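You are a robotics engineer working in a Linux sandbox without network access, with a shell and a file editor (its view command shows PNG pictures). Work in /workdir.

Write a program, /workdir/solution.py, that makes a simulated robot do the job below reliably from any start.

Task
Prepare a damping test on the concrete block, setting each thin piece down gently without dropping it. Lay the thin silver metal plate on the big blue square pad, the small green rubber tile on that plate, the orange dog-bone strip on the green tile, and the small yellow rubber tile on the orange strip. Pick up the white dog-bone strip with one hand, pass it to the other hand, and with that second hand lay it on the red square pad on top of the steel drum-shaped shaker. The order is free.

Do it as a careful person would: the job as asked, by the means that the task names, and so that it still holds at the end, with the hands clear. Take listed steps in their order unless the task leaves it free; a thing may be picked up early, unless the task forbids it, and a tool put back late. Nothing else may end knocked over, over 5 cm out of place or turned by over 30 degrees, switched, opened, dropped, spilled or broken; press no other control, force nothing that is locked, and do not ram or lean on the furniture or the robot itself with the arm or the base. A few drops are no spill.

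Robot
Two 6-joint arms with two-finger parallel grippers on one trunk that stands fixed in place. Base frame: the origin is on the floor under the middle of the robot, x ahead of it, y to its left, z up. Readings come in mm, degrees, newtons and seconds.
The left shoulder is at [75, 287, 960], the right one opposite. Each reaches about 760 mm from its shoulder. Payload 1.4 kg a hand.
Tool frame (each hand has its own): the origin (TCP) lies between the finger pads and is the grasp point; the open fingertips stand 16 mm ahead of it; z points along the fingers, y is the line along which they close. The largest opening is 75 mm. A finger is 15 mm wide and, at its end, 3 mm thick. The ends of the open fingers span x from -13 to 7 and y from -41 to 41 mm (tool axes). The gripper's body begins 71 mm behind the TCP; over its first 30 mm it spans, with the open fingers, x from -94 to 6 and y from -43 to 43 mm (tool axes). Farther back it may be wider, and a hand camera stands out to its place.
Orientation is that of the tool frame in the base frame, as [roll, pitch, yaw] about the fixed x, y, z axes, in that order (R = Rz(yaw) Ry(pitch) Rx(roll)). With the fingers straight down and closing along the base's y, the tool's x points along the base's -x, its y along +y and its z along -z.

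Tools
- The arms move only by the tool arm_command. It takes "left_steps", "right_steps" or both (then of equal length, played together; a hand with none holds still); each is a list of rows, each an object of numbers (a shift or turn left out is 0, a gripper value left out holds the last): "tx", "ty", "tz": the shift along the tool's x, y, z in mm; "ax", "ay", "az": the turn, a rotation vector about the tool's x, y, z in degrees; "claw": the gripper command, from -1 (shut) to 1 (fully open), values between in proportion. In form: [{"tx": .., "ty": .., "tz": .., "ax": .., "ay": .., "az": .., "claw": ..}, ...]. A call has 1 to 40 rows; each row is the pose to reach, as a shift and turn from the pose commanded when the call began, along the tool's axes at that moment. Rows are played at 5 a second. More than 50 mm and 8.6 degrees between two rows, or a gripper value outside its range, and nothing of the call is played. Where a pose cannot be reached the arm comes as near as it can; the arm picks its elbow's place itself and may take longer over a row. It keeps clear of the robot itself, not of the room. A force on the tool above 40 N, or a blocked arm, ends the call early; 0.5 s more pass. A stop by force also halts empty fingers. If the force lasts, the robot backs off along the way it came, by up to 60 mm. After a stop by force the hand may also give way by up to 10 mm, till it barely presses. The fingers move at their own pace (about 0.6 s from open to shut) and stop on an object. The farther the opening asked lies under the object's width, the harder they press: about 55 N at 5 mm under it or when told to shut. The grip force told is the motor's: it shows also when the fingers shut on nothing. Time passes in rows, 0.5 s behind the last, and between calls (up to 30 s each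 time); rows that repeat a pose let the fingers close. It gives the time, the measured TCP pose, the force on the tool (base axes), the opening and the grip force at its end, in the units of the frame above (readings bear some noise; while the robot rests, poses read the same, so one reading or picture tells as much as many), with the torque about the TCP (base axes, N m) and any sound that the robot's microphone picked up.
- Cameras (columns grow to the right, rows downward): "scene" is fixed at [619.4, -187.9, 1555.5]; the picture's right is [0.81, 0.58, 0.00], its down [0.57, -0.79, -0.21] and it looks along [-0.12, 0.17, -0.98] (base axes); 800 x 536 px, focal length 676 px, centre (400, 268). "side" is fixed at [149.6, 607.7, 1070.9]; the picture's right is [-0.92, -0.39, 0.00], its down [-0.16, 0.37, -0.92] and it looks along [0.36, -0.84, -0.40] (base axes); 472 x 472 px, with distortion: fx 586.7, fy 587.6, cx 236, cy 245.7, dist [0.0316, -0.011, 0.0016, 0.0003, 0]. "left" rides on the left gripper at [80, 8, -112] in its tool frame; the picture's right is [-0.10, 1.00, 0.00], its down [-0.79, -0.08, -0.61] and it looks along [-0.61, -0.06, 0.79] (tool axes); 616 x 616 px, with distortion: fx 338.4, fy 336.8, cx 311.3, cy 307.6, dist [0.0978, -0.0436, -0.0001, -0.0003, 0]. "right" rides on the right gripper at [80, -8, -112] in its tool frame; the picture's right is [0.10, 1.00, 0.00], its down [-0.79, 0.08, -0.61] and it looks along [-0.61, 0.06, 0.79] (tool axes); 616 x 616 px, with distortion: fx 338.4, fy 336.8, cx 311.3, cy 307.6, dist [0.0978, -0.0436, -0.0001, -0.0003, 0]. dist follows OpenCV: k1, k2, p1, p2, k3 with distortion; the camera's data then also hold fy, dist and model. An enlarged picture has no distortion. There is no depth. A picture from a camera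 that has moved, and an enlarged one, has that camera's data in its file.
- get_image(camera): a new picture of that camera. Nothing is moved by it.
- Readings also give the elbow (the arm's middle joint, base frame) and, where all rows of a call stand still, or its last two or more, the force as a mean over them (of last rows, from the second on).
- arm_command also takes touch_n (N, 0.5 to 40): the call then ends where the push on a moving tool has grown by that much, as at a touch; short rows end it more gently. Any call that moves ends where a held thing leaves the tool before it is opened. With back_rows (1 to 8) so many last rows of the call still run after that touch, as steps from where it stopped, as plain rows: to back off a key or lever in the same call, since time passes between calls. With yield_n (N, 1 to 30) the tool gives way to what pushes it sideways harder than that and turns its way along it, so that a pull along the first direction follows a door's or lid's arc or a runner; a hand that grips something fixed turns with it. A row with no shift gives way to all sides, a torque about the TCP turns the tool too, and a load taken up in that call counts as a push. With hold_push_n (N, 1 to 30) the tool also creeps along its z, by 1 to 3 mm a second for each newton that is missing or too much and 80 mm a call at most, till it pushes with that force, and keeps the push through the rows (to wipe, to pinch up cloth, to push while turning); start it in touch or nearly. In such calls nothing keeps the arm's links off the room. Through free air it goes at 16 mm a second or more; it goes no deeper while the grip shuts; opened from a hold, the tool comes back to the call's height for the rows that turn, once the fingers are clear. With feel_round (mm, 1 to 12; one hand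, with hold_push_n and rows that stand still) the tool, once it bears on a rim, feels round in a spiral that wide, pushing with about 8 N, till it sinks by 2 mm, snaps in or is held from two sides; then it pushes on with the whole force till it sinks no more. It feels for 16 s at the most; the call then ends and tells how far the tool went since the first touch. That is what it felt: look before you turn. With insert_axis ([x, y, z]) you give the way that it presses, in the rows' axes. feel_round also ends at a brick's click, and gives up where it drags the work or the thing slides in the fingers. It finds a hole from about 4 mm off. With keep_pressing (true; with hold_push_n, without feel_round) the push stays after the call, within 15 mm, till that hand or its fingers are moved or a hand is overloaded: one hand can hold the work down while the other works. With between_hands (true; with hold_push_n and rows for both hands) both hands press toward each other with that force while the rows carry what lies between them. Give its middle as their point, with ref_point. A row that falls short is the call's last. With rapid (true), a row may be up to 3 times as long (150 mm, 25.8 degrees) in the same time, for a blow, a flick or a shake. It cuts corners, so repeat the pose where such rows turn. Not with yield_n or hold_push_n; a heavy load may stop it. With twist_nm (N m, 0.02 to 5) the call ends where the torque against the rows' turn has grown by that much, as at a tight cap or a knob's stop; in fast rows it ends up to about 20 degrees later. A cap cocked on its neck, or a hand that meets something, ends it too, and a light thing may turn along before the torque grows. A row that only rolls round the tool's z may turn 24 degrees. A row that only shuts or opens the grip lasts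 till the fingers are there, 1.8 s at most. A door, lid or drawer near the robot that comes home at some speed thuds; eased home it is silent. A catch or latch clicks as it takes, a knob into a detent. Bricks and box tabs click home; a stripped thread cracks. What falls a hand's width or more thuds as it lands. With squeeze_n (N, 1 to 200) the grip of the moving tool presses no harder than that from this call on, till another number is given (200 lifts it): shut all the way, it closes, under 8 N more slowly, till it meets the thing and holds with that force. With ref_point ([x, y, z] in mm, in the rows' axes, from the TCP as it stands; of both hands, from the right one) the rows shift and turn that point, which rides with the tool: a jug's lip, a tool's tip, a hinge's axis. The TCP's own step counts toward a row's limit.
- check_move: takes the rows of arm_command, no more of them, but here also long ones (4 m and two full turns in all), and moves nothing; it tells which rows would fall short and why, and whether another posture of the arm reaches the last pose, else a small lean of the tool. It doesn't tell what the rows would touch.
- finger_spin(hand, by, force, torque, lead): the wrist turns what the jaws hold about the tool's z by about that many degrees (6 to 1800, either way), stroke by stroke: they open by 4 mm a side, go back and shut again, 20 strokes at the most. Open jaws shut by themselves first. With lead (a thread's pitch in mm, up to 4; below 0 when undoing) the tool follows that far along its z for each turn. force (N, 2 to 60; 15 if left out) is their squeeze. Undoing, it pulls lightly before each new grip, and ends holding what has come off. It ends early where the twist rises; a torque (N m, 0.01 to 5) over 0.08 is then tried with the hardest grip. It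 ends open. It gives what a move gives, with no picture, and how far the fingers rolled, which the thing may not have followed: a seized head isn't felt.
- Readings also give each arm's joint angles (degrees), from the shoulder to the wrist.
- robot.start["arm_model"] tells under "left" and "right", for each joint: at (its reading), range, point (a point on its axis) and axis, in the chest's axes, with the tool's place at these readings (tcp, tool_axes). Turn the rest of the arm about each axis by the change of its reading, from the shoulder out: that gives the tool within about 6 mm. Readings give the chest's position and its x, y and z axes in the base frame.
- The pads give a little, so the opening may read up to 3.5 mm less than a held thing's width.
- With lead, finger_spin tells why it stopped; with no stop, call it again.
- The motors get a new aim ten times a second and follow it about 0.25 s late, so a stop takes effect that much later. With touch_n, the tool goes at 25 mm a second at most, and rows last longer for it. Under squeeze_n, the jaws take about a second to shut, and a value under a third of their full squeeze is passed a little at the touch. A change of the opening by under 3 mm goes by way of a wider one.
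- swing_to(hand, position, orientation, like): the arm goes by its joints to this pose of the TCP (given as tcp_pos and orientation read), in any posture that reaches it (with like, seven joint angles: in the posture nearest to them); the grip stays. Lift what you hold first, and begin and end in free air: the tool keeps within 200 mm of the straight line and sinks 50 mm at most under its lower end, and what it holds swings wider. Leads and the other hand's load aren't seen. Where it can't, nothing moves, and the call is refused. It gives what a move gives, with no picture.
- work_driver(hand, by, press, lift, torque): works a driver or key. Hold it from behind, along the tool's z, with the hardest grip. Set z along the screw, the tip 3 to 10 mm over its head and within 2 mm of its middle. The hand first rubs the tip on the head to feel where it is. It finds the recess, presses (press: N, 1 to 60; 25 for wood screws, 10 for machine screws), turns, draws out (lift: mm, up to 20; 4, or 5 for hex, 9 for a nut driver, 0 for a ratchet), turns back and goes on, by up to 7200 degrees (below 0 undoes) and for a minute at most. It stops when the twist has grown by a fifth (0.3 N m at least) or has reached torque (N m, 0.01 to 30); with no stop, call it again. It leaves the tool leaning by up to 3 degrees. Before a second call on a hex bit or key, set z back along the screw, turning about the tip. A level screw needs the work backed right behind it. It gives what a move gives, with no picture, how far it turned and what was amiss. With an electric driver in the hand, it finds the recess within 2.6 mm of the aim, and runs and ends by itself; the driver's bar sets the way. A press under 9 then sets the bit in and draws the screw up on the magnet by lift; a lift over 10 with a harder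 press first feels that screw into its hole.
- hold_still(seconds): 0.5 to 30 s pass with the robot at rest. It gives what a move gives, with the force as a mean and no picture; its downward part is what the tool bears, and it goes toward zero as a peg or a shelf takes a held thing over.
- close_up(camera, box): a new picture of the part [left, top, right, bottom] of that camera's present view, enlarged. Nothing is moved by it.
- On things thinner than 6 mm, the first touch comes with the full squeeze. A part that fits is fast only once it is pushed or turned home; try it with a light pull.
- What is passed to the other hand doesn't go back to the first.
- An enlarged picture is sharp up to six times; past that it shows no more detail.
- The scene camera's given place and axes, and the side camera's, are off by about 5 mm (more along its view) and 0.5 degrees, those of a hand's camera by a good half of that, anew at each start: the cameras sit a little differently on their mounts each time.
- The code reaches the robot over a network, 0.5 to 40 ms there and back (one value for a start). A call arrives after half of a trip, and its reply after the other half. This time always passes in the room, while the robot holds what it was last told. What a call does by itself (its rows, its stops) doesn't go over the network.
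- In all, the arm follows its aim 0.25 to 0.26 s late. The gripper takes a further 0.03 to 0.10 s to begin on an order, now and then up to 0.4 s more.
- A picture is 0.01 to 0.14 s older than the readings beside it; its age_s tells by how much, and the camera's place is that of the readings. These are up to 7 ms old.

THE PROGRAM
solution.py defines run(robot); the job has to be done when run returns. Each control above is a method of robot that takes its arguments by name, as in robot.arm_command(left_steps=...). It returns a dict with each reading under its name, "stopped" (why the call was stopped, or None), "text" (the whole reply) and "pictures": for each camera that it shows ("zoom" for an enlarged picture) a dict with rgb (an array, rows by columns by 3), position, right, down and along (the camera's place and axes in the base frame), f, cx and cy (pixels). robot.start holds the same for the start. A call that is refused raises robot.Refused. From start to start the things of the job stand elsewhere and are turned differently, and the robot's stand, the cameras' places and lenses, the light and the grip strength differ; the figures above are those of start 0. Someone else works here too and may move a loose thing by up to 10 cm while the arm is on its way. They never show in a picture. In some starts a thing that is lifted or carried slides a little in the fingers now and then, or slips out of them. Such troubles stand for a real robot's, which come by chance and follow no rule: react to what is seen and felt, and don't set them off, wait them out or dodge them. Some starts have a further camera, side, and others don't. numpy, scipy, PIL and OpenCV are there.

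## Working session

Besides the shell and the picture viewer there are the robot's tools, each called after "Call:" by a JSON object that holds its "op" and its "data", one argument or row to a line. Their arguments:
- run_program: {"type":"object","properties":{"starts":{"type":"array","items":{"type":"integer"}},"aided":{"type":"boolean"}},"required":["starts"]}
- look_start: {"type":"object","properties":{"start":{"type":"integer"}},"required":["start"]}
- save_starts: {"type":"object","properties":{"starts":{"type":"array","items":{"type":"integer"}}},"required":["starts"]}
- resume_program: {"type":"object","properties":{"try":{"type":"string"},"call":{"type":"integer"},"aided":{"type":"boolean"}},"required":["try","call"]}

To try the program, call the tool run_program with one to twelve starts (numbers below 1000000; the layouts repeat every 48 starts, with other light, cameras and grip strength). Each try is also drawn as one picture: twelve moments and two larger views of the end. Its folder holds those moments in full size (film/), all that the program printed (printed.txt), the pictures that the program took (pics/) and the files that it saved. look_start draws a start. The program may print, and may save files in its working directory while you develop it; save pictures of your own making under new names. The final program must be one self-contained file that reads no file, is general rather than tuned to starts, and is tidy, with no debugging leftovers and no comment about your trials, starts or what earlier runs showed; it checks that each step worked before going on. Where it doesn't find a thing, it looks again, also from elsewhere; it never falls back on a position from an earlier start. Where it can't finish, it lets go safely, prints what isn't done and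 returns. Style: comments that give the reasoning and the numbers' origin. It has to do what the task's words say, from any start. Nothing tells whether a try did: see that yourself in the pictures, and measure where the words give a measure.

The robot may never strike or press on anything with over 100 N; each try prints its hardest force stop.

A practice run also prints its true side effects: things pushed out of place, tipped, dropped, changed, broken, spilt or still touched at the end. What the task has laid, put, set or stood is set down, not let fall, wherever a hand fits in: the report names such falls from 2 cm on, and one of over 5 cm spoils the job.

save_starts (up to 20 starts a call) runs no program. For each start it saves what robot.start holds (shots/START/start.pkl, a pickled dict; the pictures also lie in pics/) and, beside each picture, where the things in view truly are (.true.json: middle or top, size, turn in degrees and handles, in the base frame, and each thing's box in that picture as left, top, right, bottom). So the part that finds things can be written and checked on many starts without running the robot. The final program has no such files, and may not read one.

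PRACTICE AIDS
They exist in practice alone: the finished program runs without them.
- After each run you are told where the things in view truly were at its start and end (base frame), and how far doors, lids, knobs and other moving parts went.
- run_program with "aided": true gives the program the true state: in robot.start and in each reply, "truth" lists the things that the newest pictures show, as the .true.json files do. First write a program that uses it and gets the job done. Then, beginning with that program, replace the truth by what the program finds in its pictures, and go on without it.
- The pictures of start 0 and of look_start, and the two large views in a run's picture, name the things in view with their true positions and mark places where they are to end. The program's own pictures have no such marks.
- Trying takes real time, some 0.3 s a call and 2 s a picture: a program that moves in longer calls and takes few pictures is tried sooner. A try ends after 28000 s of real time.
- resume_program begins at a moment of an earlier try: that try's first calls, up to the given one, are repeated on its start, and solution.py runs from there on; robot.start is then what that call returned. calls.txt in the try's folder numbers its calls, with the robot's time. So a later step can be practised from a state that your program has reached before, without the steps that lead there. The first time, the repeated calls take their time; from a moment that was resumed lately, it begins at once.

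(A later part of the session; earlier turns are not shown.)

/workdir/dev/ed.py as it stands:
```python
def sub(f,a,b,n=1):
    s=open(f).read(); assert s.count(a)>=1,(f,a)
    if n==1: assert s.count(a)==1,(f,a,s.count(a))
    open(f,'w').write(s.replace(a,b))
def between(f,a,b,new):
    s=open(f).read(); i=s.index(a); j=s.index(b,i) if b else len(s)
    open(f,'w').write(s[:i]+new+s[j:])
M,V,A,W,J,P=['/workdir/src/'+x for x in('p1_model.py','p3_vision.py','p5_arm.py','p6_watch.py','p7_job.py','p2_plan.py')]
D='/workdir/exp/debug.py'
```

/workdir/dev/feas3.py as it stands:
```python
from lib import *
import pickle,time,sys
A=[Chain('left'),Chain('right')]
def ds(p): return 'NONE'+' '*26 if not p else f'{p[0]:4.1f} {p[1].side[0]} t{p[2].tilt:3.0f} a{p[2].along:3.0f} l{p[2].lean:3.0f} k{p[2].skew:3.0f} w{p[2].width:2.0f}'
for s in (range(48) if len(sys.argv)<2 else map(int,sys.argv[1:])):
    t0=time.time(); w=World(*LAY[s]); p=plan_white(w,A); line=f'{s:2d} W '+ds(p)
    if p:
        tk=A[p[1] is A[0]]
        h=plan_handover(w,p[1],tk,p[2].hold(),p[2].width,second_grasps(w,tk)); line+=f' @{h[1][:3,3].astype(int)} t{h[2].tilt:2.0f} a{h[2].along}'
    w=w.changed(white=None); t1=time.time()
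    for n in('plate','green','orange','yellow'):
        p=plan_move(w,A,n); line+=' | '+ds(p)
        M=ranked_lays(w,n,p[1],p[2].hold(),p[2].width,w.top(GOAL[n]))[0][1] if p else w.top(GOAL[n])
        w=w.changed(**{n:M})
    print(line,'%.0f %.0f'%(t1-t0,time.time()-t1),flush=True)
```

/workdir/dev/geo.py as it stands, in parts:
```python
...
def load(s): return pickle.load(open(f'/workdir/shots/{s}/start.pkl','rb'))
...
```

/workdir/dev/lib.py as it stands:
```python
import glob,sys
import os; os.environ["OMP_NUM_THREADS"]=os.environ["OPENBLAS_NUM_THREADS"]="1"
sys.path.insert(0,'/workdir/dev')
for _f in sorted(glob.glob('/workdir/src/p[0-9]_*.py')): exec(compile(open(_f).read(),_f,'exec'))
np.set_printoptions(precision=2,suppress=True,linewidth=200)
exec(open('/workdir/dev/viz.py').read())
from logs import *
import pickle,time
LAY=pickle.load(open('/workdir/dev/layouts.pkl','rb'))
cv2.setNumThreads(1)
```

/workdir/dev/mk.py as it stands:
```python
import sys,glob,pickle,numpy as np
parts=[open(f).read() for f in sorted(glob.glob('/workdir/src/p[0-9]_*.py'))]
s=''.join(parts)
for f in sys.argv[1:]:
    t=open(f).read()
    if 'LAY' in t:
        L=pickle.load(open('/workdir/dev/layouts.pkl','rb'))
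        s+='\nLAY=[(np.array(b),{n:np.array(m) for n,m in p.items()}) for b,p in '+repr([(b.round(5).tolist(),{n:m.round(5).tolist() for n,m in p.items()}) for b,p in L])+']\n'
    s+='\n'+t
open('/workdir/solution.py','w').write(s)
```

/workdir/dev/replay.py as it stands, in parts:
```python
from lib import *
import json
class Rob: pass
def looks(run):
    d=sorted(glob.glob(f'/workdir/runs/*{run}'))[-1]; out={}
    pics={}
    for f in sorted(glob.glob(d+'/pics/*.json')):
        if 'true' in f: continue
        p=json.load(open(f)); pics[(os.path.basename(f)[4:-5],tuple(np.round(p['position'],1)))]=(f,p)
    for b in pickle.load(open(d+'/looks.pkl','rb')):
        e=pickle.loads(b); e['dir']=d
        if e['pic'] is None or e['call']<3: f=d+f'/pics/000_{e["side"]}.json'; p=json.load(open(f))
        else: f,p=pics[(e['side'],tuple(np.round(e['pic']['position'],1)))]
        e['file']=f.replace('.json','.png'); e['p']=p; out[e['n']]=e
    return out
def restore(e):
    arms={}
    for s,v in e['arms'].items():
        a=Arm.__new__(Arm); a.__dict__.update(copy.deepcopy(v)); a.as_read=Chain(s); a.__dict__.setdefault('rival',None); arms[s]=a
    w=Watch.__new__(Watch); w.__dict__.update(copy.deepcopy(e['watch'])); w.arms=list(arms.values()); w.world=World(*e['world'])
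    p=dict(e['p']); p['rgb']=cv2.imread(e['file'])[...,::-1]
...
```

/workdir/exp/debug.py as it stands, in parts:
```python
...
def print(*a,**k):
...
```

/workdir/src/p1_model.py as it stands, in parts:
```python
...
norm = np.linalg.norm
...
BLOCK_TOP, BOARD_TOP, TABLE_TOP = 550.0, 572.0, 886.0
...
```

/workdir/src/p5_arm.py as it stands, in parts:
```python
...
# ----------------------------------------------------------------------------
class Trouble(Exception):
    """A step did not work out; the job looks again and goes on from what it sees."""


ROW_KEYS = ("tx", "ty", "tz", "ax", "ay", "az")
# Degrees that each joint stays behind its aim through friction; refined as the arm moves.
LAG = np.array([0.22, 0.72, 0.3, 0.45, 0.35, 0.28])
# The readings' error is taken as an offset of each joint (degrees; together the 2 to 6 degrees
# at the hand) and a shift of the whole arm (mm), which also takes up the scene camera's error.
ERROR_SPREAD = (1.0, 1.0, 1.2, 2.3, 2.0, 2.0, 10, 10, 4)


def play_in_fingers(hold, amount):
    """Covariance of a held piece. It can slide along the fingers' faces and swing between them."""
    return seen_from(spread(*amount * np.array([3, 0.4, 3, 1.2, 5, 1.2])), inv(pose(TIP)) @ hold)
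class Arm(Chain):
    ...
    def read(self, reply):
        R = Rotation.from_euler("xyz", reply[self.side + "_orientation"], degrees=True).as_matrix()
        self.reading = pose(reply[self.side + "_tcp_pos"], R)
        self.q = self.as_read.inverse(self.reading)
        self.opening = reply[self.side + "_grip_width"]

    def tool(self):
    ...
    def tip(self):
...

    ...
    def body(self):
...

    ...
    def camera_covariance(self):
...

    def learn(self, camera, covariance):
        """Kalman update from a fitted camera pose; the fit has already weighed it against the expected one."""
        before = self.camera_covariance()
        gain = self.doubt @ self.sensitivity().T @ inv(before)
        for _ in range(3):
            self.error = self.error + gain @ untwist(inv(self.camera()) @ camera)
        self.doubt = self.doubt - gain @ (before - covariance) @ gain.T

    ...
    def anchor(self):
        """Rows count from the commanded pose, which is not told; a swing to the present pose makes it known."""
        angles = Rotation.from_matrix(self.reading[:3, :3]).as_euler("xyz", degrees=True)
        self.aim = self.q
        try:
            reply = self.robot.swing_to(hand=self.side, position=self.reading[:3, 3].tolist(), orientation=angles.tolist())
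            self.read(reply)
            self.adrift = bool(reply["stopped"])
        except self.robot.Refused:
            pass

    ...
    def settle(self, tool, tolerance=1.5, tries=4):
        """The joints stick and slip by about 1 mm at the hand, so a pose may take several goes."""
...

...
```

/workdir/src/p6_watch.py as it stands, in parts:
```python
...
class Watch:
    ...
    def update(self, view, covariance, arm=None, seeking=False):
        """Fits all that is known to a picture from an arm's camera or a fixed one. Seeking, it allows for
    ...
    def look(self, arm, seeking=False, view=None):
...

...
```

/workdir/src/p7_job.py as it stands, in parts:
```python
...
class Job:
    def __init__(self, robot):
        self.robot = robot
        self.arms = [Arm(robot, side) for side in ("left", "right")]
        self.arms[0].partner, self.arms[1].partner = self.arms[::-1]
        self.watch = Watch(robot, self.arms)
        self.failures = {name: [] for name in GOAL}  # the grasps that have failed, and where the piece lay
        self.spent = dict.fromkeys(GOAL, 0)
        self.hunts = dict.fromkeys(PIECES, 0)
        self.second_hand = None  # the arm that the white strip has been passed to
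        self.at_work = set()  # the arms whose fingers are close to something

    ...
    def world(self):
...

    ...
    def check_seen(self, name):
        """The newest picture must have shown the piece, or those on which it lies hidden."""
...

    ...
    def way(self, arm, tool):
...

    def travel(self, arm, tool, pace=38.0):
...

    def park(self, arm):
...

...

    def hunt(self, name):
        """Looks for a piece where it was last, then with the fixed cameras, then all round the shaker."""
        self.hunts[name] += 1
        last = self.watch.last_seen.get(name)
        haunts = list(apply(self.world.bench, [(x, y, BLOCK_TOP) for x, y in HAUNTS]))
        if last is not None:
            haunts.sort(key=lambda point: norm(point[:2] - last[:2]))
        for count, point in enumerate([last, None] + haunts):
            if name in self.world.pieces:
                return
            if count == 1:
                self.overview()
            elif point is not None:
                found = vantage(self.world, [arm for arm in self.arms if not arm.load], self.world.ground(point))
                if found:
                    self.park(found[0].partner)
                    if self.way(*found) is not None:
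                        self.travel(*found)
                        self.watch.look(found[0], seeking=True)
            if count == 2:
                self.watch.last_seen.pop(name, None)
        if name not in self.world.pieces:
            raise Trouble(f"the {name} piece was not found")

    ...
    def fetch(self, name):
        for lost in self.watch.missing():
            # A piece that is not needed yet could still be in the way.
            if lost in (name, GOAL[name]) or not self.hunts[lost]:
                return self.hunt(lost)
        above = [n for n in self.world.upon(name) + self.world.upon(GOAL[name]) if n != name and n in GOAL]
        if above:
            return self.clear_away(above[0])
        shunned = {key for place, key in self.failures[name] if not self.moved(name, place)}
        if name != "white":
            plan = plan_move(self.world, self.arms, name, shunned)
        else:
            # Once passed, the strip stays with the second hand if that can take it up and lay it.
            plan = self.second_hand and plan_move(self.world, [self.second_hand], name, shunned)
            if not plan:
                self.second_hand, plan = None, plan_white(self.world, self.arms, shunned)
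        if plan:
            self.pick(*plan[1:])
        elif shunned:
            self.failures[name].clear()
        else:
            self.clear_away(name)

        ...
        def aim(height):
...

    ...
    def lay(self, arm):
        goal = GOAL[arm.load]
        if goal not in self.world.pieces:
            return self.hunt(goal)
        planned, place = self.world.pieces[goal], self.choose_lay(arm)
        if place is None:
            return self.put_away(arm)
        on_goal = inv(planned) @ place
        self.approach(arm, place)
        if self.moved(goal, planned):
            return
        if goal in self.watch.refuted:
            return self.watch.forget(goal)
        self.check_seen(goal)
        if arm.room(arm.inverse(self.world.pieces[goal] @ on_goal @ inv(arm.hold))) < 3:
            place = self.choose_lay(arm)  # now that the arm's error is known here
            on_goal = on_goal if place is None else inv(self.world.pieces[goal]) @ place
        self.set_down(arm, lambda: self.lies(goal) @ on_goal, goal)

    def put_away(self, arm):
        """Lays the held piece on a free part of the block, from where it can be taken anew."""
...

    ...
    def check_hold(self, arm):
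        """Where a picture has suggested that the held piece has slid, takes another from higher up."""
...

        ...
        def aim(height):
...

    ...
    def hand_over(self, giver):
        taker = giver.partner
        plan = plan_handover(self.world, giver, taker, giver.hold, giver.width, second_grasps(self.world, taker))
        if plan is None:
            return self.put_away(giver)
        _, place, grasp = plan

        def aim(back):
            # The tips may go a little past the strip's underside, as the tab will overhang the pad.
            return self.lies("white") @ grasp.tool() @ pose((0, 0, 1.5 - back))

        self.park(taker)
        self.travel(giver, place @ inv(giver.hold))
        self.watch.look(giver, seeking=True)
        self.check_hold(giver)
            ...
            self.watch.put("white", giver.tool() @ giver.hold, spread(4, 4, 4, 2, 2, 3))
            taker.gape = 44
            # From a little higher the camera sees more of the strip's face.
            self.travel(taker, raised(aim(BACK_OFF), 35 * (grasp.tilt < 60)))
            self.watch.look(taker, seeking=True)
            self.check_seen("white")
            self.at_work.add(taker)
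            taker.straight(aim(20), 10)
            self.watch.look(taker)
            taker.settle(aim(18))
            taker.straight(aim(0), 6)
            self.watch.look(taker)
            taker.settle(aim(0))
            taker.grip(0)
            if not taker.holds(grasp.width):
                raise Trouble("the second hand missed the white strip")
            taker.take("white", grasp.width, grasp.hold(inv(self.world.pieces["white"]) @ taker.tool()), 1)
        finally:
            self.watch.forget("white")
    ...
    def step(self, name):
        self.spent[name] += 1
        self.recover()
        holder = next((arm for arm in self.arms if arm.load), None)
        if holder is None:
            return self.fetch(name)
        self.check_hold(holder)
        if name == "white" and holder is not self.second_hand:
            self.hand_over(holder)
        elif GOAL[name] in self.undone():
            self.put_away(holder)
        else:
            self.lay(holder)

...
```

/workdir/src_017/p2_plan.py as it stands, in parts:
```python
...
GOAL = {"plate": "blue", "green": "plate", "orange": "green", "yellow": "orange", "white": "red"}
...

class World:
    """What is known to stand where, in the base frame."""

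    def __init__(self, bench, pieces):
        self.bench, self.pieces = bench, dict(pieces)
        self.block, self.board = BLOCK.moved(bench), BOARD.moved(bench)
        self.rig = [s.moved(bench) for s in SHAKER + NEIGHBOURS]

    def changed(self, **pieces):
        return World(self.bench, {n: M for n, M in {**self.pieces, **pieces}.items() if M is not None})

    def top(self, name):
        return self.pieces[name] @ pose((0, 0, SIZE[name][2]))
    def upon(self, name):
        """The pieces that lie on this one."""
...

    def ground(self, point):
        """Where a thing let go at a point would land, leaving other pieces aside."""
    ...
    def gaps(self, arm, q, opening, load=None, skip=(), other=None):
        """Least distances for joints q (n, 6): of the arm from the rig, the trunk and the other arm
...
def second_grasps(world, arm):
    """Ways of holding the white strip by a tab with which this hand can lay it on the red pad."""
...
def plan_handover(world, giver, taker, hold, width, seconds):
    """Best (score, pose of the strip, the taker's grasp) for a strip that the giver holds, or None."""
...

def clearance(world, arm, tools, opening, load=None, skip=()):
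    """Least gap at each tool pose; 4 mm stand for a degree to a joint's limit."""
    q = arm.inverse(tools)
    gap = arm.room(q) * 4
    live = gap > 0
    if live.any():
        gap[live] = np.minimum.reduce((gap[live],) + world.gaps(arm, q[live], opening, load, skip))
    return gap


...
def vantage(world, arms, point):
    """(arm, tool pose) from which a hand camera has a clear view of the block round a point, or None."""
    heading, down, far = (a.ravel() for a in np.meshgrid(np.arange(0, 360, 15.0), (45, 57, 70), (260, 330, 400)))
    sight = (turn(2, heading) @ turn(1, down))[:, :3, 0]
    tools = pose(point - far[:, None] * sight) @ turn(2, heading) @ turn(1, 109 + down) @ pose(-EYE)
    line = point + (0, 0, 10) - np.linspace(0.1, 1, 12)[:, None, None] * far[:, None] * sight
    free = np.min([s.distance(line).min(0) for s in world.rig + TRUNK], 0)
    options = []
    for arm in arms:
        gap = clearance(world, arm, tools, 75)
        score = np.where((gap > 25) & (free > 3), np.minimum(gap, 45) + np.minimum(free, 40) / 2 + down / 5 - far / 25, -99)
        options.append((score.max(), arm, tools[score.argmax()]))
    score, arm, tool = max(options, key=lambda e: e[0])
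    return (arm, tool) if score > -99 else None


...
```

View /tmp/m.png

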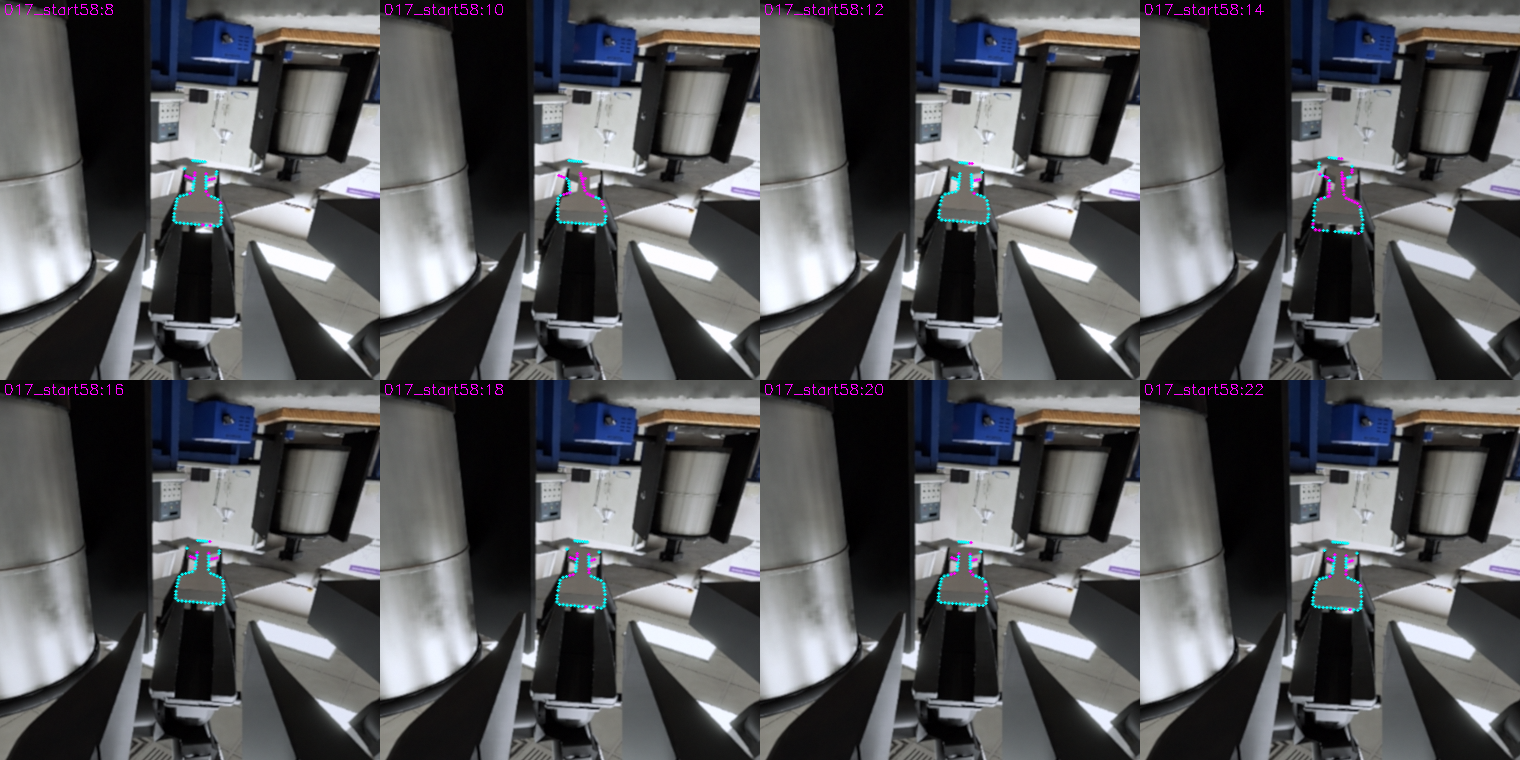

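```bash
cd /workdir/dev && cat > un.py <<'E'
from replay import *
for d in sorted(glob.glob('/workdir/runs/01[3-7]_start*')):
    try: L=[pickle.loads(b) for b in pickle.load(open(d+'/looks.pkl','rb'))]
    except Exception: continue
    e=L[2]; out=[]
    for s,v in e['arms'].items():
        a=Arm.__new__(Arm); a.__dict__.update(copy.deepcopy(v)); C=a.camera_covariance()
        out.append('%.1f/%.1f'%(np.sqrt(np.trace(C[:3,:3])),np.sqrt(np.trace(C[3:,3:]))))
    t=[l for l in open(d+'/trace.txt') if 'look2S' in l][0]
    print(d[-11:],out[1],t[19:].split('tip')[0])
E
python3 un.py
```

```text
/013_start0 12.0/1.1 r bl0.9/1.0 gr1.0/1.0 ye0.9/1.0 wh1.0/0.6 pl0.9/1.0 or1.0/0.6 bo0.6/0.4 
013_start11 12.3/1.2 r bl1.0/1.0 gr1.0/1.0 ye0.8/0.8 or1.0/0.5 pl0.9/1.0 bo1.0/0.3 
013_start13 8.9/0.6 r bl1.0/1.0 gr1.0/1.0 ye0.8/1.0 or1.0/1.0 wh0.9/0.8 pl0.9/0.6 bo0.7/0.3 
013_start14 11.2/1.1 r bl1.0/1.0 gr1.0/1.0 ye0.7/1.0 or1.0/1.0 wh1.0/1.0 pl1.0/1.0 bo0.8/0.5 
013_start15 7.6/0.6 r re1.0/0.2 bl1.0/1.0 gr1.0/0.8 ye0.8/1.0 or1.0/1.0 wh1.0/0.8 pl0.9/0.8 bo1.0/0.3 
013_start16 8.8/0.9 r re0.9/0.2 bl1.0/1.0 gr1.0/1.0 ye0.9/1.0 or1.0/0.9 wh1.0/1.0 pl0.9/1.0 bo0.9/0.4 
/013_start2 12.2/0.9 r bl1.0/1.0 gr1.0/0.6 ye0.7/1.0 pl1.0/0.3 bo0.9/0.3 
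/013_start4 10.3/0.9 r bl1.0/1.0 ye0.8/1.0 or1.0/0.9 wh1.0/0.3 gr1.0/0.3 bo0.9/0.3 
/013_start5 11.9/1.1 r bl1.0/1.0 gr1.0/1.0 ye0.9/1.0 or0.9/1.0 wh1.0/0.3 pl0.8/1.0 bo0.9/0.4 
/013_start6 10.4/1.1 r re0.8/0.1 bl0.9/1.0 gr1.0/1.0 ye0.8/1.0 or1.0/1.0 wh0.5/0.1 pl0.7/1.0 bo0.8/0.4 
/013_start8 10.3/0.7 r bl1.0/1.0 gr1.0/0.7 ye1.0/1.0 or1.0/0.8 pl1.0/1.0 bo0.8/0.4 
/013_start9 12.6/1.2 r bl1.0/1.0 gr1.0/1.0 ye0.9/1.0 or0.9/0.5 wh1.0/0.1 pl0.7/1.0 bo0.9/0.3 
014_start17 10.2/0.7 r re1.0/0.1 bl1.0/1.0 gr1.0/1.0 ye0.8/1.0 wh1.0/0.6 pl0.9/1.0 bo0.9/0.3 
014_start18 10.0/1.0 r re0.6/0.1 bl1.0/1.0 gr1.0/1.0 ye0.9/1.0 or0.9/0.8 wh1.0/0.5 pl0.6/1.0 bo0.9/0.4 
014_start19 12.4/1.2 r bl1.0/1.0 gr1.0/1.0 ye0.9/1.0 or1.0/0.6 wh1.0/0.7 pl0.6/1.0 bo1.0/0.4 
014_start20 10.8/0.8 r bl1.0/1.0 gr1.0/0.5 ye0.8/1.0 or1.0/0.5 pl0.6/1.0 bo1.0/0.3 
014_start21 11.5/1.1 r bl1.0/1.0 gr1.0/1.0 ye0.8/0.8 or1.0/0.2 wh1.0/0.7 pl0.9/1.0 bo1.0/0.3 
014_start22 8.6/0.9 r re0.8/0.5 bl1.0/1.0 gr1.0/1.0 ye0.7/1.0 or1.0/0.9 wh1.0/0.8 pl1.0/1.0 bo0.2/0.4 
014_start23 12.7/1.2 r bl1.0/1.0 gr1.0/1.0 ye0.9/1.0 or1.0/1.0 pl0.7/1.0 bo0.9/0.3 
014_start24 11.5/1.1 r bl1.0/1.0 gr1.0/1.0 ye0.9/1.0 or1.0/1.0 wh1.0/0.2 pl0.7/1.0 bo0.8/0.4 Traceback (most recent call last):
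  File "/workdir/dev/un.py", line 5, in <module>
    e=L[2]; out=[]
      ~^^^
IndexError: list index out of range
```

```bash
cd /workdir && cat > /tmp/e.py <<'E'
import sys; sys.path.insert(0,'/workdir/dev')
from ed import *
sub(A,'''    def learn(self, camera, covariance):''','''    def unsure(self):
        """Whether the hand may be turned by over 2 degrees. One picture of a few pieces brings that down to 1."""
        return np.trace(self.camera_covariance()[3:, 3:]) > 2 ** 2

    def learn(self, camera, covariance):''')
sub(A,'''        self.opening = reply[self.side + "_grip_width"]
''','''        self.opening, self.posture = reply[self.side + "_grip_width"], list(reply[self.side + "_joint angles"])
''')
sub(A,'''            reply = self.robot.swing_to(hand=self.side, position=self.reading[:3, 3].tolist(), orientation=angles.tolist())
''','''            reply = self.robot.swing_to(hand=self.side, position=self.reading[:3, 3].tolist(),
                                        orientation=angles.tolist(), like=self.posture)
''')
sub(P,'''def clearance(world, arm, tools, opening, load=None, skip=()):''','''def clearance(world, arm, tools, opening, load=None, other=None):''')
sub(P,'''world.gaps(arm, q[live], opening, load, skip))
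    return gap''','''world.gaps(arm, q[live], opening, load, (), other))
    return gap''')
sub(P,'''        gap = clearance(world, arm, tools, 75)
''','''        gap = clearance(world, arm, tools, 75, other=arm.partner.body() if arm.partner.load else None)
''')
between(J,'''            elif point is not None:
                found = vantage''','''            if count == 2:''','''            elif point is not None:
                self.look_at(point, [arm for arm in self.arms if not arm.load])
''')
sub(J,'''    def hunt(self, name):''','''    def look_at(self, point, arms):
        """Has one of the arms look at the ground under a point, if any can."""
        found = vantage(self.world, arms, self.world.ground(point))
        if found:
            self.park(found[0].partner)
            if self.way(*found) is not None:
                self.travel(*found)
                self.watch.look(found[0], seeking=True)

    def measure(self, arm):
        """An arm that has seen nothing known may be 30 mm off, so it looks at the nearest pieces first."""
        for M in sorted(self.world.pieces.values(), key=lambda M: norm(M[:3, 3] - arm.tip())):
            if arm.unsure() and M[2, 3] < TABLE_TOP:
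                self.look_at(M[:3, 3], [arm])

    def hunt(self, name):''')
sub(J,'''        above = [n for n in self.world.upon(name)''','''        for arm in filter(Arm.unsure, self.arms if name == "white" and not self.failures[name] else ()):
            self.measure(arm)
        above = [n for n in self.world.upon(name)''')
E
python3 /tmp/e.py && grep -n "def fetch" -A28 src/p7_job.py
```

```text
139:    def fetch(self, name):
140-        for lost in self.watch.missing():
141-            # A piece that is not needed yet could still be in the way.
142-            if lost in (name, GOAL[name]) or not self.hunts[lost]:
143-                return self.hunt(lost)
144-        for arm in filter(Arm.unsure, self.arms if name == "white" and not self.failures[name] else ()):
145-            self.measure(arm)
146-        above = [n for n in self.world.upon(name) + self.world.upon(GOAL[name]) if n != name and n in GOAL]
147-        if above:
148-            return self.clear_away(above[0])
149-        shunned = {key for place, key in self.failures[name] if not self.moved(name, place)}
150-        if name != "white":
151-            plan = plan_move(self.world, self.arms, name, shunned)
152-        else:
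153-            # Once passed, the strip stays with the second hand if that can take it up and lay it.
154-            plan = self.second_hand and plan_move(self.world, [self.second_hand], name, shunned)
155-            if not plan:
156-                self.second_hand, plan = None, plan_white(self.world, self.arms, shunned)
157-        if plan:
158-            self.pick(*plan[1:])
159-        elif shunned:
160-            self.failures[name].clear()
161-        else:
162-            self.clear_away(name)
163-
164-    def clear_away(self, name):
165-        """Takes a piece, or the topmost one on it, to a free part of the block."""
166-        while self.world.upon(name):
167-            name = self.world.upon(name)[0]
```

```bash
cd /workdir && cat > /tmp/e.py <<'E'
import sys; sys.path.insert(0,'/workdir/dev')
from ed import *
sub(J,'''        for arm in filter(Arm.unsure, self.arms if name == "white" and not self.failures[name] else ()):
            self.measure(arm)
''','')
sub(J,'''    def fetch(self, name):
''','''    def fetch(self, name):
        for arm in self.arms if name == "white" else ():
            self.measure(arm)
''')
sub(J,'''        goal = GOAL[arm.load]
        if goal not in self.world.pieces:
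            return self.hunt(goal)
        planned''','''        goal = GOAL[arm.load]
        planned''')
sub(J,'''        self.check_hold(holder)
        if name == "white" and holder''','''        self.check_hold(holder)
        if GOAL[name] not in self.world.pieces:
            self.hunt(GOAL[name])
        elif name == "white" and holder''')
sub(J,'''        plan = plan_handover(self.world, giver, taker, giver.hold, giver.width, second_grasps(self.world, taker))
        if plan is None:
            return self.put_away(giver)
        _, place, grasp = plan
''','''        seconds = [(score - 0.2 * sum(abs(tilt - tried) <= 10 for tried in self.tried_tilts[-2:]), along, tilt)
                   for score, along, tilt in second_grasps(self.world, taker)]
        plan = plan_handover(self.world, giver, taker, giver.hold, giver.width, seconds)
        if plan is None:
            return self.put_away(giver)
        _, place, grasp = plan
        self.tried_tilts.append(grasp.tilt)
''')
sub(J,'''        self.at_work = set()  #''','''        self.tried_tilts = []  # of the second hand; a handover that has failed is tried at another
        self.at_work = set()  #''')
sub(J,'''            self.watch.look(taker)
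            taker.settle(aim(18))''','''            self.watch.look(taker)
            self.check_seen("white")
            taker.settle(aim(18))''')
sub(A,'''class Trouble(Exception):
    """A step did not work out; the job looks again and goes on from what it sees."""


''','')
sub(P,'''class World:
    """What is known to stand where, in the base frame."""

    def __init__(self, bench, pieces):
        self.bench, self.pieces = bench, dict(pieces)''','''class Trouble(Exception):
    """A step did not work out; the job looks again and goes on from what it sees."""


class Places(dict):
    def __missing__(self, name):
        raise Trouble(f"the place of the {name} piece is not known")


class World:
    """What is known to stand where, in the base frame."""

    def __init__(self, bench, pieces):
        self.bench, self.pieces = bench, Places(pieces)''')
E
python3 /tmp/e.py && cat dev/an.py | head -40; ls runs/017_start34; cat runs/017_start34/trace.txt | cut -c1-250 | sed -n 40,110p
```

```text
import sys,glob,re,numpy as np
def nums(s): return np.array([float(x) for x in re.findall(r'-?\d+\.?\d*',s)])
for d in sorted(sum((glob.glob(f'/workdir/runs/{a}*') for a in sys.argv[1:]),[]),key=lambda d:(d.split('/')[-1][:3],int(d.split('start')[-1]))):
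    try: T=open(d+'/trace.txt').read().split('\n')
    except: continue
    out=[]; step=''; touches=0; grips=[]
    for i,l in enumerate(T):
        b=l[l.find(']')+2:]; c=l[1:4].strip()
        if b.startswith('=='):
            if touches>1: out.append(f'{step}:touch x{touches}')
            touches=0; w=b.split(); step=w[1][:4]+'-'+(w[2][:2] if len(w)>2 else '')
            if w[1]=='pick': g=nums(b[b.find('{'):]); grips.append(f"{w[2][0]}{w[3][0].upper()}{g[1]:.0f}/{g[2]:.0f}"+(f'/l{g[3]:.0f}' if g[3] else '')+(f'/k{g[4]:.0f}' if g[4] else ''))
            elif w[1] not in('lay','hand_over','finish'): out.append(f'@{c} '+b[3:])
        elif 'handover' in b: g=nums(b.replace('float64','')); grips.append(f'H{g[0]:.1f}/z{g[3]:.0f}/{g[-2]:.0f}/{g[-1]:.0f}' if len(g) else 'Hnone')
        elif 'TROUBLE' in b or '!!' in b or 'Traceback' in b: out.append(f'@{c} '+b.replace('TROUBLE','T:').strip()[:110])
        elif 'touch' in b:
            touches+=1; m=nums(b[b.find('miss'):])
            if 'False' in b or abs(m[2]-1.3)>2.2 or np.hypot(*m[:2])>3.5: out.append(f'@{c} {step} {b.strip()[8:60]}')
        elif 'path least' in b:
            if nums(b)[0]<8: out.append(f'@{c} {step} {b.strip()}')
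        elif b.startswith('look'):
            n=b.split()[0]
            m=re.search(r'dhold\[([^\]]*)\]',b)
            if m and (np.linalg.norm(nums(m[1])[:3])>4 or np.linalg.norm(nums(m[1])[3:])>4): out.append(f'{n} {step} dhold[{m[1]}]')
            m=re.search(r'\*(\w\w)(\d\.\d)/',b)
            if m and float(m[2])<.55: out.append(f'{n} {step} held {m[2]}')
            if 'LOST' in b: out.append(f'{n} '+b[b.find('LOST'):][:12])
            if int(c)>2:
                for m in re.finditer(r'(\w\w)->\[([^\]]*)\](?:\[([^\]]*)\])?',b):
                    v=nums(m[3]) if m[3] else None
                    if v is None or np.linalg.norm(v[:3])>9 or abs(v[5])>4: out.append(f'{n} {m[1]}->'+('new' if v is None else f'{np.linalg.norm(v[:3]):.0f}mm,{v[5]:.0f}d'))
        elif 'grip' in b:
            v=nums(b[b.find('moved'):])
            if np.linalg.norm(v)>3: out.append(f'@{c} {step} {b.strip()}')
    o=[]
    for x in out:
        if not o or x.split(' ',1)[-1]!=o[-1].split(' ',1)[-1]: o.append(x)
    print(d.split('/')[-1],' '.join(grips)); 
    if o: print('     ',' | '.join(o))
calls.txt
film
film.png
looks.pkl
o000.jpg
o001.jpg
o002.jpg
o003.jpg
o004.jpg
o005.jpg
o006.jpg
o007.jpg
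o008.jpg
o009.jpg
o010.jpg
o011.jpg
o012.jpg
o013.jpg
o014.jpg
o015.jpg
o016.jpg
o017.jpg
o018.jpg
o019.jpg
o020.jpg
o021.jpg
o022.jpg
o023.jpg
o024.jpg
o025.jpg
o026.jpg
o027.jpg
o028.jpg
o029.jpg
o030.jpg
o031.jpg
o032.jpg
o033.jpg
o034.jpg
o035.jpg
o036.jpg
o037.jpg
o038.jpg
o039.jpg
o040.jpg
o041.jpg
o042.jpg
o043.jpg
o044.jpg
o045.jpg
o046.jpg
o047.jpg
o048.jpg
paths.pkl
pics
printed.txt
solution.py
trace.txt
[ 29  78.8]   path least30 1.1s kind1 ends42,30
[ 30  87.5]   move r len547 miss[-2.2  1.3  0.4][-0.   0.3 -0.2] F[-4.8 -1.7 -1.7] w23.0
[ 31  87.5] look12S r re0.9/0.6 *wh0.9/0.8 tip[ 569.7 -123.7  933.2] d[-1.5  3.4  2.2 -0.3 -0.1  0.1] dhold[-0.2  0.1  0.1 -0.  -0.  -0.1] off[-0.1  7.  29.1] lev[ 0.1 -0.2] 0.7s
[ 32  90.4]   move r len23 miss[-0.8 -0.3 -3.4][0.2 0.3 0.1] F[ 0.9  0.2 -0.4] w23.0
[ 33  90.4] look13  r re0.9/0.4 *wh0.9/0.8 tip[ 568.4 -130.9  907.1] d[ 0.3 -0.5  0.1  0.   0.  -0. ] dhold[ 0.4  0.  -0.1 -0.1 -0.  -0. ] off[-1.7 -1.   2.7] lev[0.4 0.2] 0.4s
[ 34  92.5]   move r len3 miss[ 1.  -0.2  0.5][ 0.  -0.1  0. ] F[4.2 0.5 1.9] w23.0
[ 35  94.2]   move r len6 miss[0.4 0.7 1. ][ 0.  -0.1  0. ] F[ 2.  -0.5  1. ] w23.0
[ 36  95.1]   touch r borne True calls2 miss[1.1 0.9 0.7] F[6.8 1.5 3.6]
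[ 37  95.8]   relax r by[ 0.1 -0.5 -0. ] lag[ 0.  -0.3  0.1 -0.4 -0.5  0.5]
[ 38  95.8] look14  r re0.9/0.4 *wh0.8/0.8 tip[ 571.  -129.6  904.7] d[-0.2  0.2 -0.1 -0.  -0.1 -0. ] dhold[ 0.3  0.   0.   0.1 -0.1 -0. ] off[0.7 0.5 1.1] lev[-0.4  0.1] 0.4s
[ 39  97.4]   grip r 34 -> 34.0 0.1N moved[0.3 0.1 0.5]
[ 40 100.1]   move r len40 miss[ 0.2 -0.4 -1.7][0.1 0.2 0. ] F[-4.2 -1.4 -3.3] w34.0
[ 41 100.1] look15S r re0.9/0.7 wh0.9/1.0 tip[ 570.9 -129.6  942.9] d[0.3 0.  0.3 0.  0.1 0. ] 1.0s
[ 41 100.1] == pick  plate right {'heading': 0.0, 'along': 0.0, 'tilt': 5.0, 'lean': 0.0, 'skew': 0.0, 'opening': 43.0}
[ 41 100.1]   path least30 0.8s kind1 ends32,37
[ 42 107.7]   move r len529 miss[0.9 0.6 0.4][-0.  -0.1  0.1] F[ 0.5  0.6 -0.1] w42.9
[ 43 107.7] look16S r bl1.0/0.3 pl1.0/0.9 bo0.9/0.2 tip[ 366.9 -131.4  591.2] d[ 0.3 -0.7 -1.4  0.1  0.   0.1] 0.7s
[ 44 110.8]   move r len44 miss[-2.3  0.2  0.7][ 0.2  0.1 -0.1] F[-2.  -0.9  0.2] w42.9
[ 45 110.8] look17  r bl1.0/0.3 pl0.9/1.0 bo1.0/0.1 tip[ 382.4 -156.1  559.4] d[ 0.2 -0.4  0.4  0.  -0.   0.1] 0.5s
[ 46 113.1]   move r len3 miss[-1.1 -0.7 -0.1][ 0.1 -0.1  0.2] F[-2.6 -0.9 -0.1] w42.9
[ 47 115.0]   move r len8 miss[1.1 0.8 0.3][-0.1 -0.3 -0.1] F[-2.1 -0.6  3. ] w42.9
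[ 48 115.9]   touch r borne True calls2 miss[1.2 0.4 0.1] F[-3.4 -1.2  5.1]
[ 49 115.9] look18  r bl1.0/0.2 pl0.9/1.0 tip[ 386.  -154.4  550.1] d[-0.7  0.8 -0.4  0.  -0.1 -0.1] 0.4s
[ 50 117.5]   grip r 0 -> 29.0 52.0N moved[0.9 0.6 0.5]
[ 51 120.1]   move r len30 miss[-1.4 -0.7 -1.9][-0.1  0.4 -0.1] F[-1.4  0.4  0.4] w29.0
[ 52 120.1] look19  r bl1.0/0.5 bo0.9/0.1 *pl1.0/0.8 tip[ 385.2 -154.5  578.2] d[ 0.2 -0.1  0.3 -0.   0.   0. ] dhold[ 0.4  0.1  0.8  0.   0.4 -0.1] off[  -7.9 -156.3    8.5] lev[-0.4  0.2] 0.6s
[ 52 120.1] == lay plate right
[ 52 120.1]   path least14 0.7s kind0 ends14,28
[ 53 125.9]   move r len276 miss[-0.7 -1.  -1.3][-0.   0.1 -0.2] F[ 0.5  0.4 -1. ] w29.0
[ 54 125.9] look20S r bl1.0/0.5 ye1.0/0.1 bo0.8/0.1 *pl0.8/0.8 tip[393.2   0.6 595.7] d[-0.4 -0.7  2.4 -0.  -0.  -0.1] dhold[-0.7 -0.   0.4 -0.1 -0.7 -0. ] off[-0.4 -0.9 26.4] lev[0.6 0. ] 0.9s
[ 55 128.8]   move r len20 miss[1.1 1.8 0.7][-0.1 -0.2 -0.2] F[ 0.8 -0.3  0.3] w29.0
[ 56 128.8] look21  r bl1.0/0.5 ye1.0/0.1 bo0.8/0.1 *pl0.8/0.8 tip[395.2   3.1 576.9] d[-0.3 -0.6 -0.   0.   0.   0. ] dhold[ 0.5  0.  -0.  -0.   1.   0. ] off[2.  1.8 7.5] lev[-0.9  0. ] 0.5s
[ 57 131.1]   move r len4 miss[-1.8 -0.4 -1.4][0.  0.2 0. ] F[ 2.   2.7 -2.3] w29.0
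[ 58 132.8]   move r len2 miss[ 0.9 -0.7  0.1][-0. -0.  0.] F[ 2.1  1.  -1.4] w29.0
[ 59 134.6]   move r len5 miss[0.7 1.5 0.5][-0.1  0.1 -0.1] F[-3.  -5.1  4. ] w29.0
[ 60 135.5]   touch r borne True calls2 miss[0.7 1.7 0.3] F[-4.  -4.   4.7]
[ 61 136.2]   relax r by[-0.3 -1.3  1.2] lag[-0.4 -1.  -0.1 -0.1 -0.2  0.4]
[ 62 136.2] look22  r bl1.0/0.6 ye1.0/0.1 *pl0.8/0.8 tip[394.    0.8 570.2] d[ 0.1 -0.9  0.5  0.   0.1  0.1] dhold[ 0.2  0.  -0.3  0.  -0.2 -0. ] off[ 1.  -0.2  0.6] lev[-0.2  0. ] 0.5s
[ 63 137.9]   grip r 40 -> 39.8 0.1N moved[ 0.6  0.4 -0.1]
[ 64 140.6]   move r len40 miss[-0.4 -1.  -1.8][-0.   0.1  0. ] F[0.5 0.4 1.1] w39.8
[ 65 140.6] look23S r bl1.0/0.9 ye0.9/0.3 pl1.0/1.0 bo0.8/0.1 tip[394.2   0.7 608.4] d[-0.4  0.  -0.4  0.  -0.  -0. ] 0.8s
[ 65 140.6] == pick  green left {'heading': 0.0, 'along': 0.0, 'tilt': 15.0, 'lean': 0.0, 'skew': 0.0, 'opening': 57.0}
[ 65 140.6]   path least26 0.6s kind0 ends26,99
[ 66 147.8]   move r len593 miss[1.  0.3 2.1][ 0.1 -0.4  0. ] F[ 2.5 -0.5  0.9] w39.8
[ 66 147.8]   path least43 0.0s kind1 ends99,43
[ 67 152.0]   move l len462 miss[ 0.2 -0.8  0.1][ 0.3  0.  -0.2] F[-0.9  1.4  0.2] w56.6
[ 68 152.0] look24S l bl0.8/0.2 gr1.0/1.0 ye0.7/0.7 or0.8/0.3 pl0.7/0.1 bo0.8/0.2 tip[442.7 136.4 607.8] d[-2.1 -1.4  1.7  0.3 -0.2 -0.5] 1.0s
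[ 69 155.2]   move l len31 miss[-0.1 -1.1  0.5][0.1 0.3 0. ] F[-2.7  1.3  1.2] w56.6
[ 70 155.2] look25  l bl0.8/0.2 gr1.0/1.0 ye1.0/0.6 or1.0/0.2 bo0.7/0.1 tip[439.2 135.6 577.2] d[ 0.1  0.3 -0.1  0.   0.   0. ] 0.6s
[ 71 157.7]   move l len2 miss[ 1.7 -0.9 -0.4][ 0.2 -0.   0. ] F[-0.1  0.4  0.2] w56.6
[ 72 160.2]   move l len22 miss[0.7 1.  0.4][-0.1 -0.2 -0.2] F[ 0.  -0.5 -0.4] w56.6
[ 73 160.2] look26  l gr1.0/1.0 ye1.0/0.4 or0.9/0.2 tip[439.4 137.1 554. ] d[ 0.9 -0.1 -0.3 -0.1  0.   0.2] 0.5s
[ 74 162.4]   grip l 0 -> 43.0 52.0N moved[0.8 0.2 0.2]
[ 75 164.9]   move l len30 miss[-2.8  1.6 -1.6][-0.4  0.4  0.2] F[ 0.9  0.  -2. ] w43.0
[ 76 164.9] look27  l bl0.7/0.2 ye1.0/0.6 or1.0/0.1 bo0.8/0.2 *gr1.0/0.7 tip[436.6 138.3 582.4] d[ 0.2 -0.2 -0.1  0.   0.   0. ] dhold[ 0.6 -0.   0.4  0.4  1.  -0.1] off[ 45.1 138.    6.5] lev[-1.2  0.8] 0.5s
[ 76 164.9] == lay green left
[ 76 164.9]   path least27 0.5s kind1 ends31,32
[ 77 170.3]   move l len348 miss[-0.6 -1.   0.4][-0.   0.1 -0. ] F[ 0.  -0.6 -0.9] w43.0
[ 78 170.3] look28S l bl1.0/0.7 ye1.0/0.8 or1.0/0.2 pl0.9/0.6 bo1.0/0.3 *gr1.0/0.7 tip[389.8   6.4 605.1] d[ 2.  -0.5  0.7 -0.   0.1  0. ] dhold[-0.2  0.   0.   0.1 -0.2 -0. ] off[-2.9  0.6 29.3] lev[-0.1  0. ] 1.3s
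[ 79 173.8]   move l len23 miss[-1.1  2.2 -2.6][-0.   0.3 -0.1] F[-4.6  3.5  1.8] w43.0
[ 80 173.8] look29  l bl1.0/0.6 ye1.0/0.6 or1.0/0.2 pl0.9/0.1 bo0.9/0.3 *gr1.0/0.7 tip[390.5   8.  580.2] d[ 0.1 -1.  -0.1 -0.  -0.1  0.1] dhold[-0.1  0.   0.3  0.1  0.8 -0. ] off[-2.2  2.3  4.6] lev[-0.9  0.1] 0.6s
[ 81 176.1]   move l len4 miss[-1.2  0.7 -1.5][-0.1  0.1 -0. ] F[ 1.  -2.6 -2.6] w43.0
[ 82 177.8]   move l len2 miss[-0.8  0.9 -1.6][-0.1  0.1  0.1] F[-2.6  2.8  2.6] w43.0
[ 83 179.6]   move l len2 miss[-0.2  0.5 -0.7][ 0.   0.2 -0.1] F[ 2.  -1.6 -2.8] w43.0
[ 84 181.3]   move l len4 miss[ 1.1 -0.9  0.8][-0.1 -0.3  0.2] F[-3.   2.6  4.7] w43.0
[ 85 182.2]   touch l borne True calls2 miss[ 1.  -1.   0.7] F[-2.9  4.1  5.7]
[ 86 182.9]   relax l by[0.1 0.3 1. ] lag[ 1.  -1.7 -1.6  0.3  0.5  0.5]
[ 87 182.9] look30  l bl1.0/0.6 ye1.0/0.6 or1.0/0.2 pl0.8/0.2 bo0.9/0.3 *gr1.0/0.7 tip[394.    6.9 576.6] d[ 0.5  1.3  0.1 -0.   0.1 -0.1] dhold[-0.3  0.  -0.1  0.  -1.2 -0. ] off[1.1 1.4 1.1] lev[1.2 0.3] 0.6s
[ 88 184.7]   grip l 54 -> 54.2 0.1N moved[ 0.4 -0.4  0.1]
[ 89 187.4]   move l len40 miss[0.9 0.4 0.4][ 0.  -0.2 -0. ] F[-0.4 -0.6 -0.3] w54.2
[ 90 187.4] look31S l bl0.9/0.8 ye0.9/0.7 or1.0/0.3 pl0.8/0.4 gr1.0/1.0 bo0.9/0.3 tip[395.3   6.8 617.1] d[-0.6 -0.6 -0.1  0.  -0.1  0. ] 1.4s
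```

```bash
cd /workdir && python3 dev/mk.py exp/debug.py && cd dev && (timeout 1500 python3 feas3.py > /tmp/feas3.txt 2>&1 &) ; sleep 1; echo ok
```

```text
ok
```

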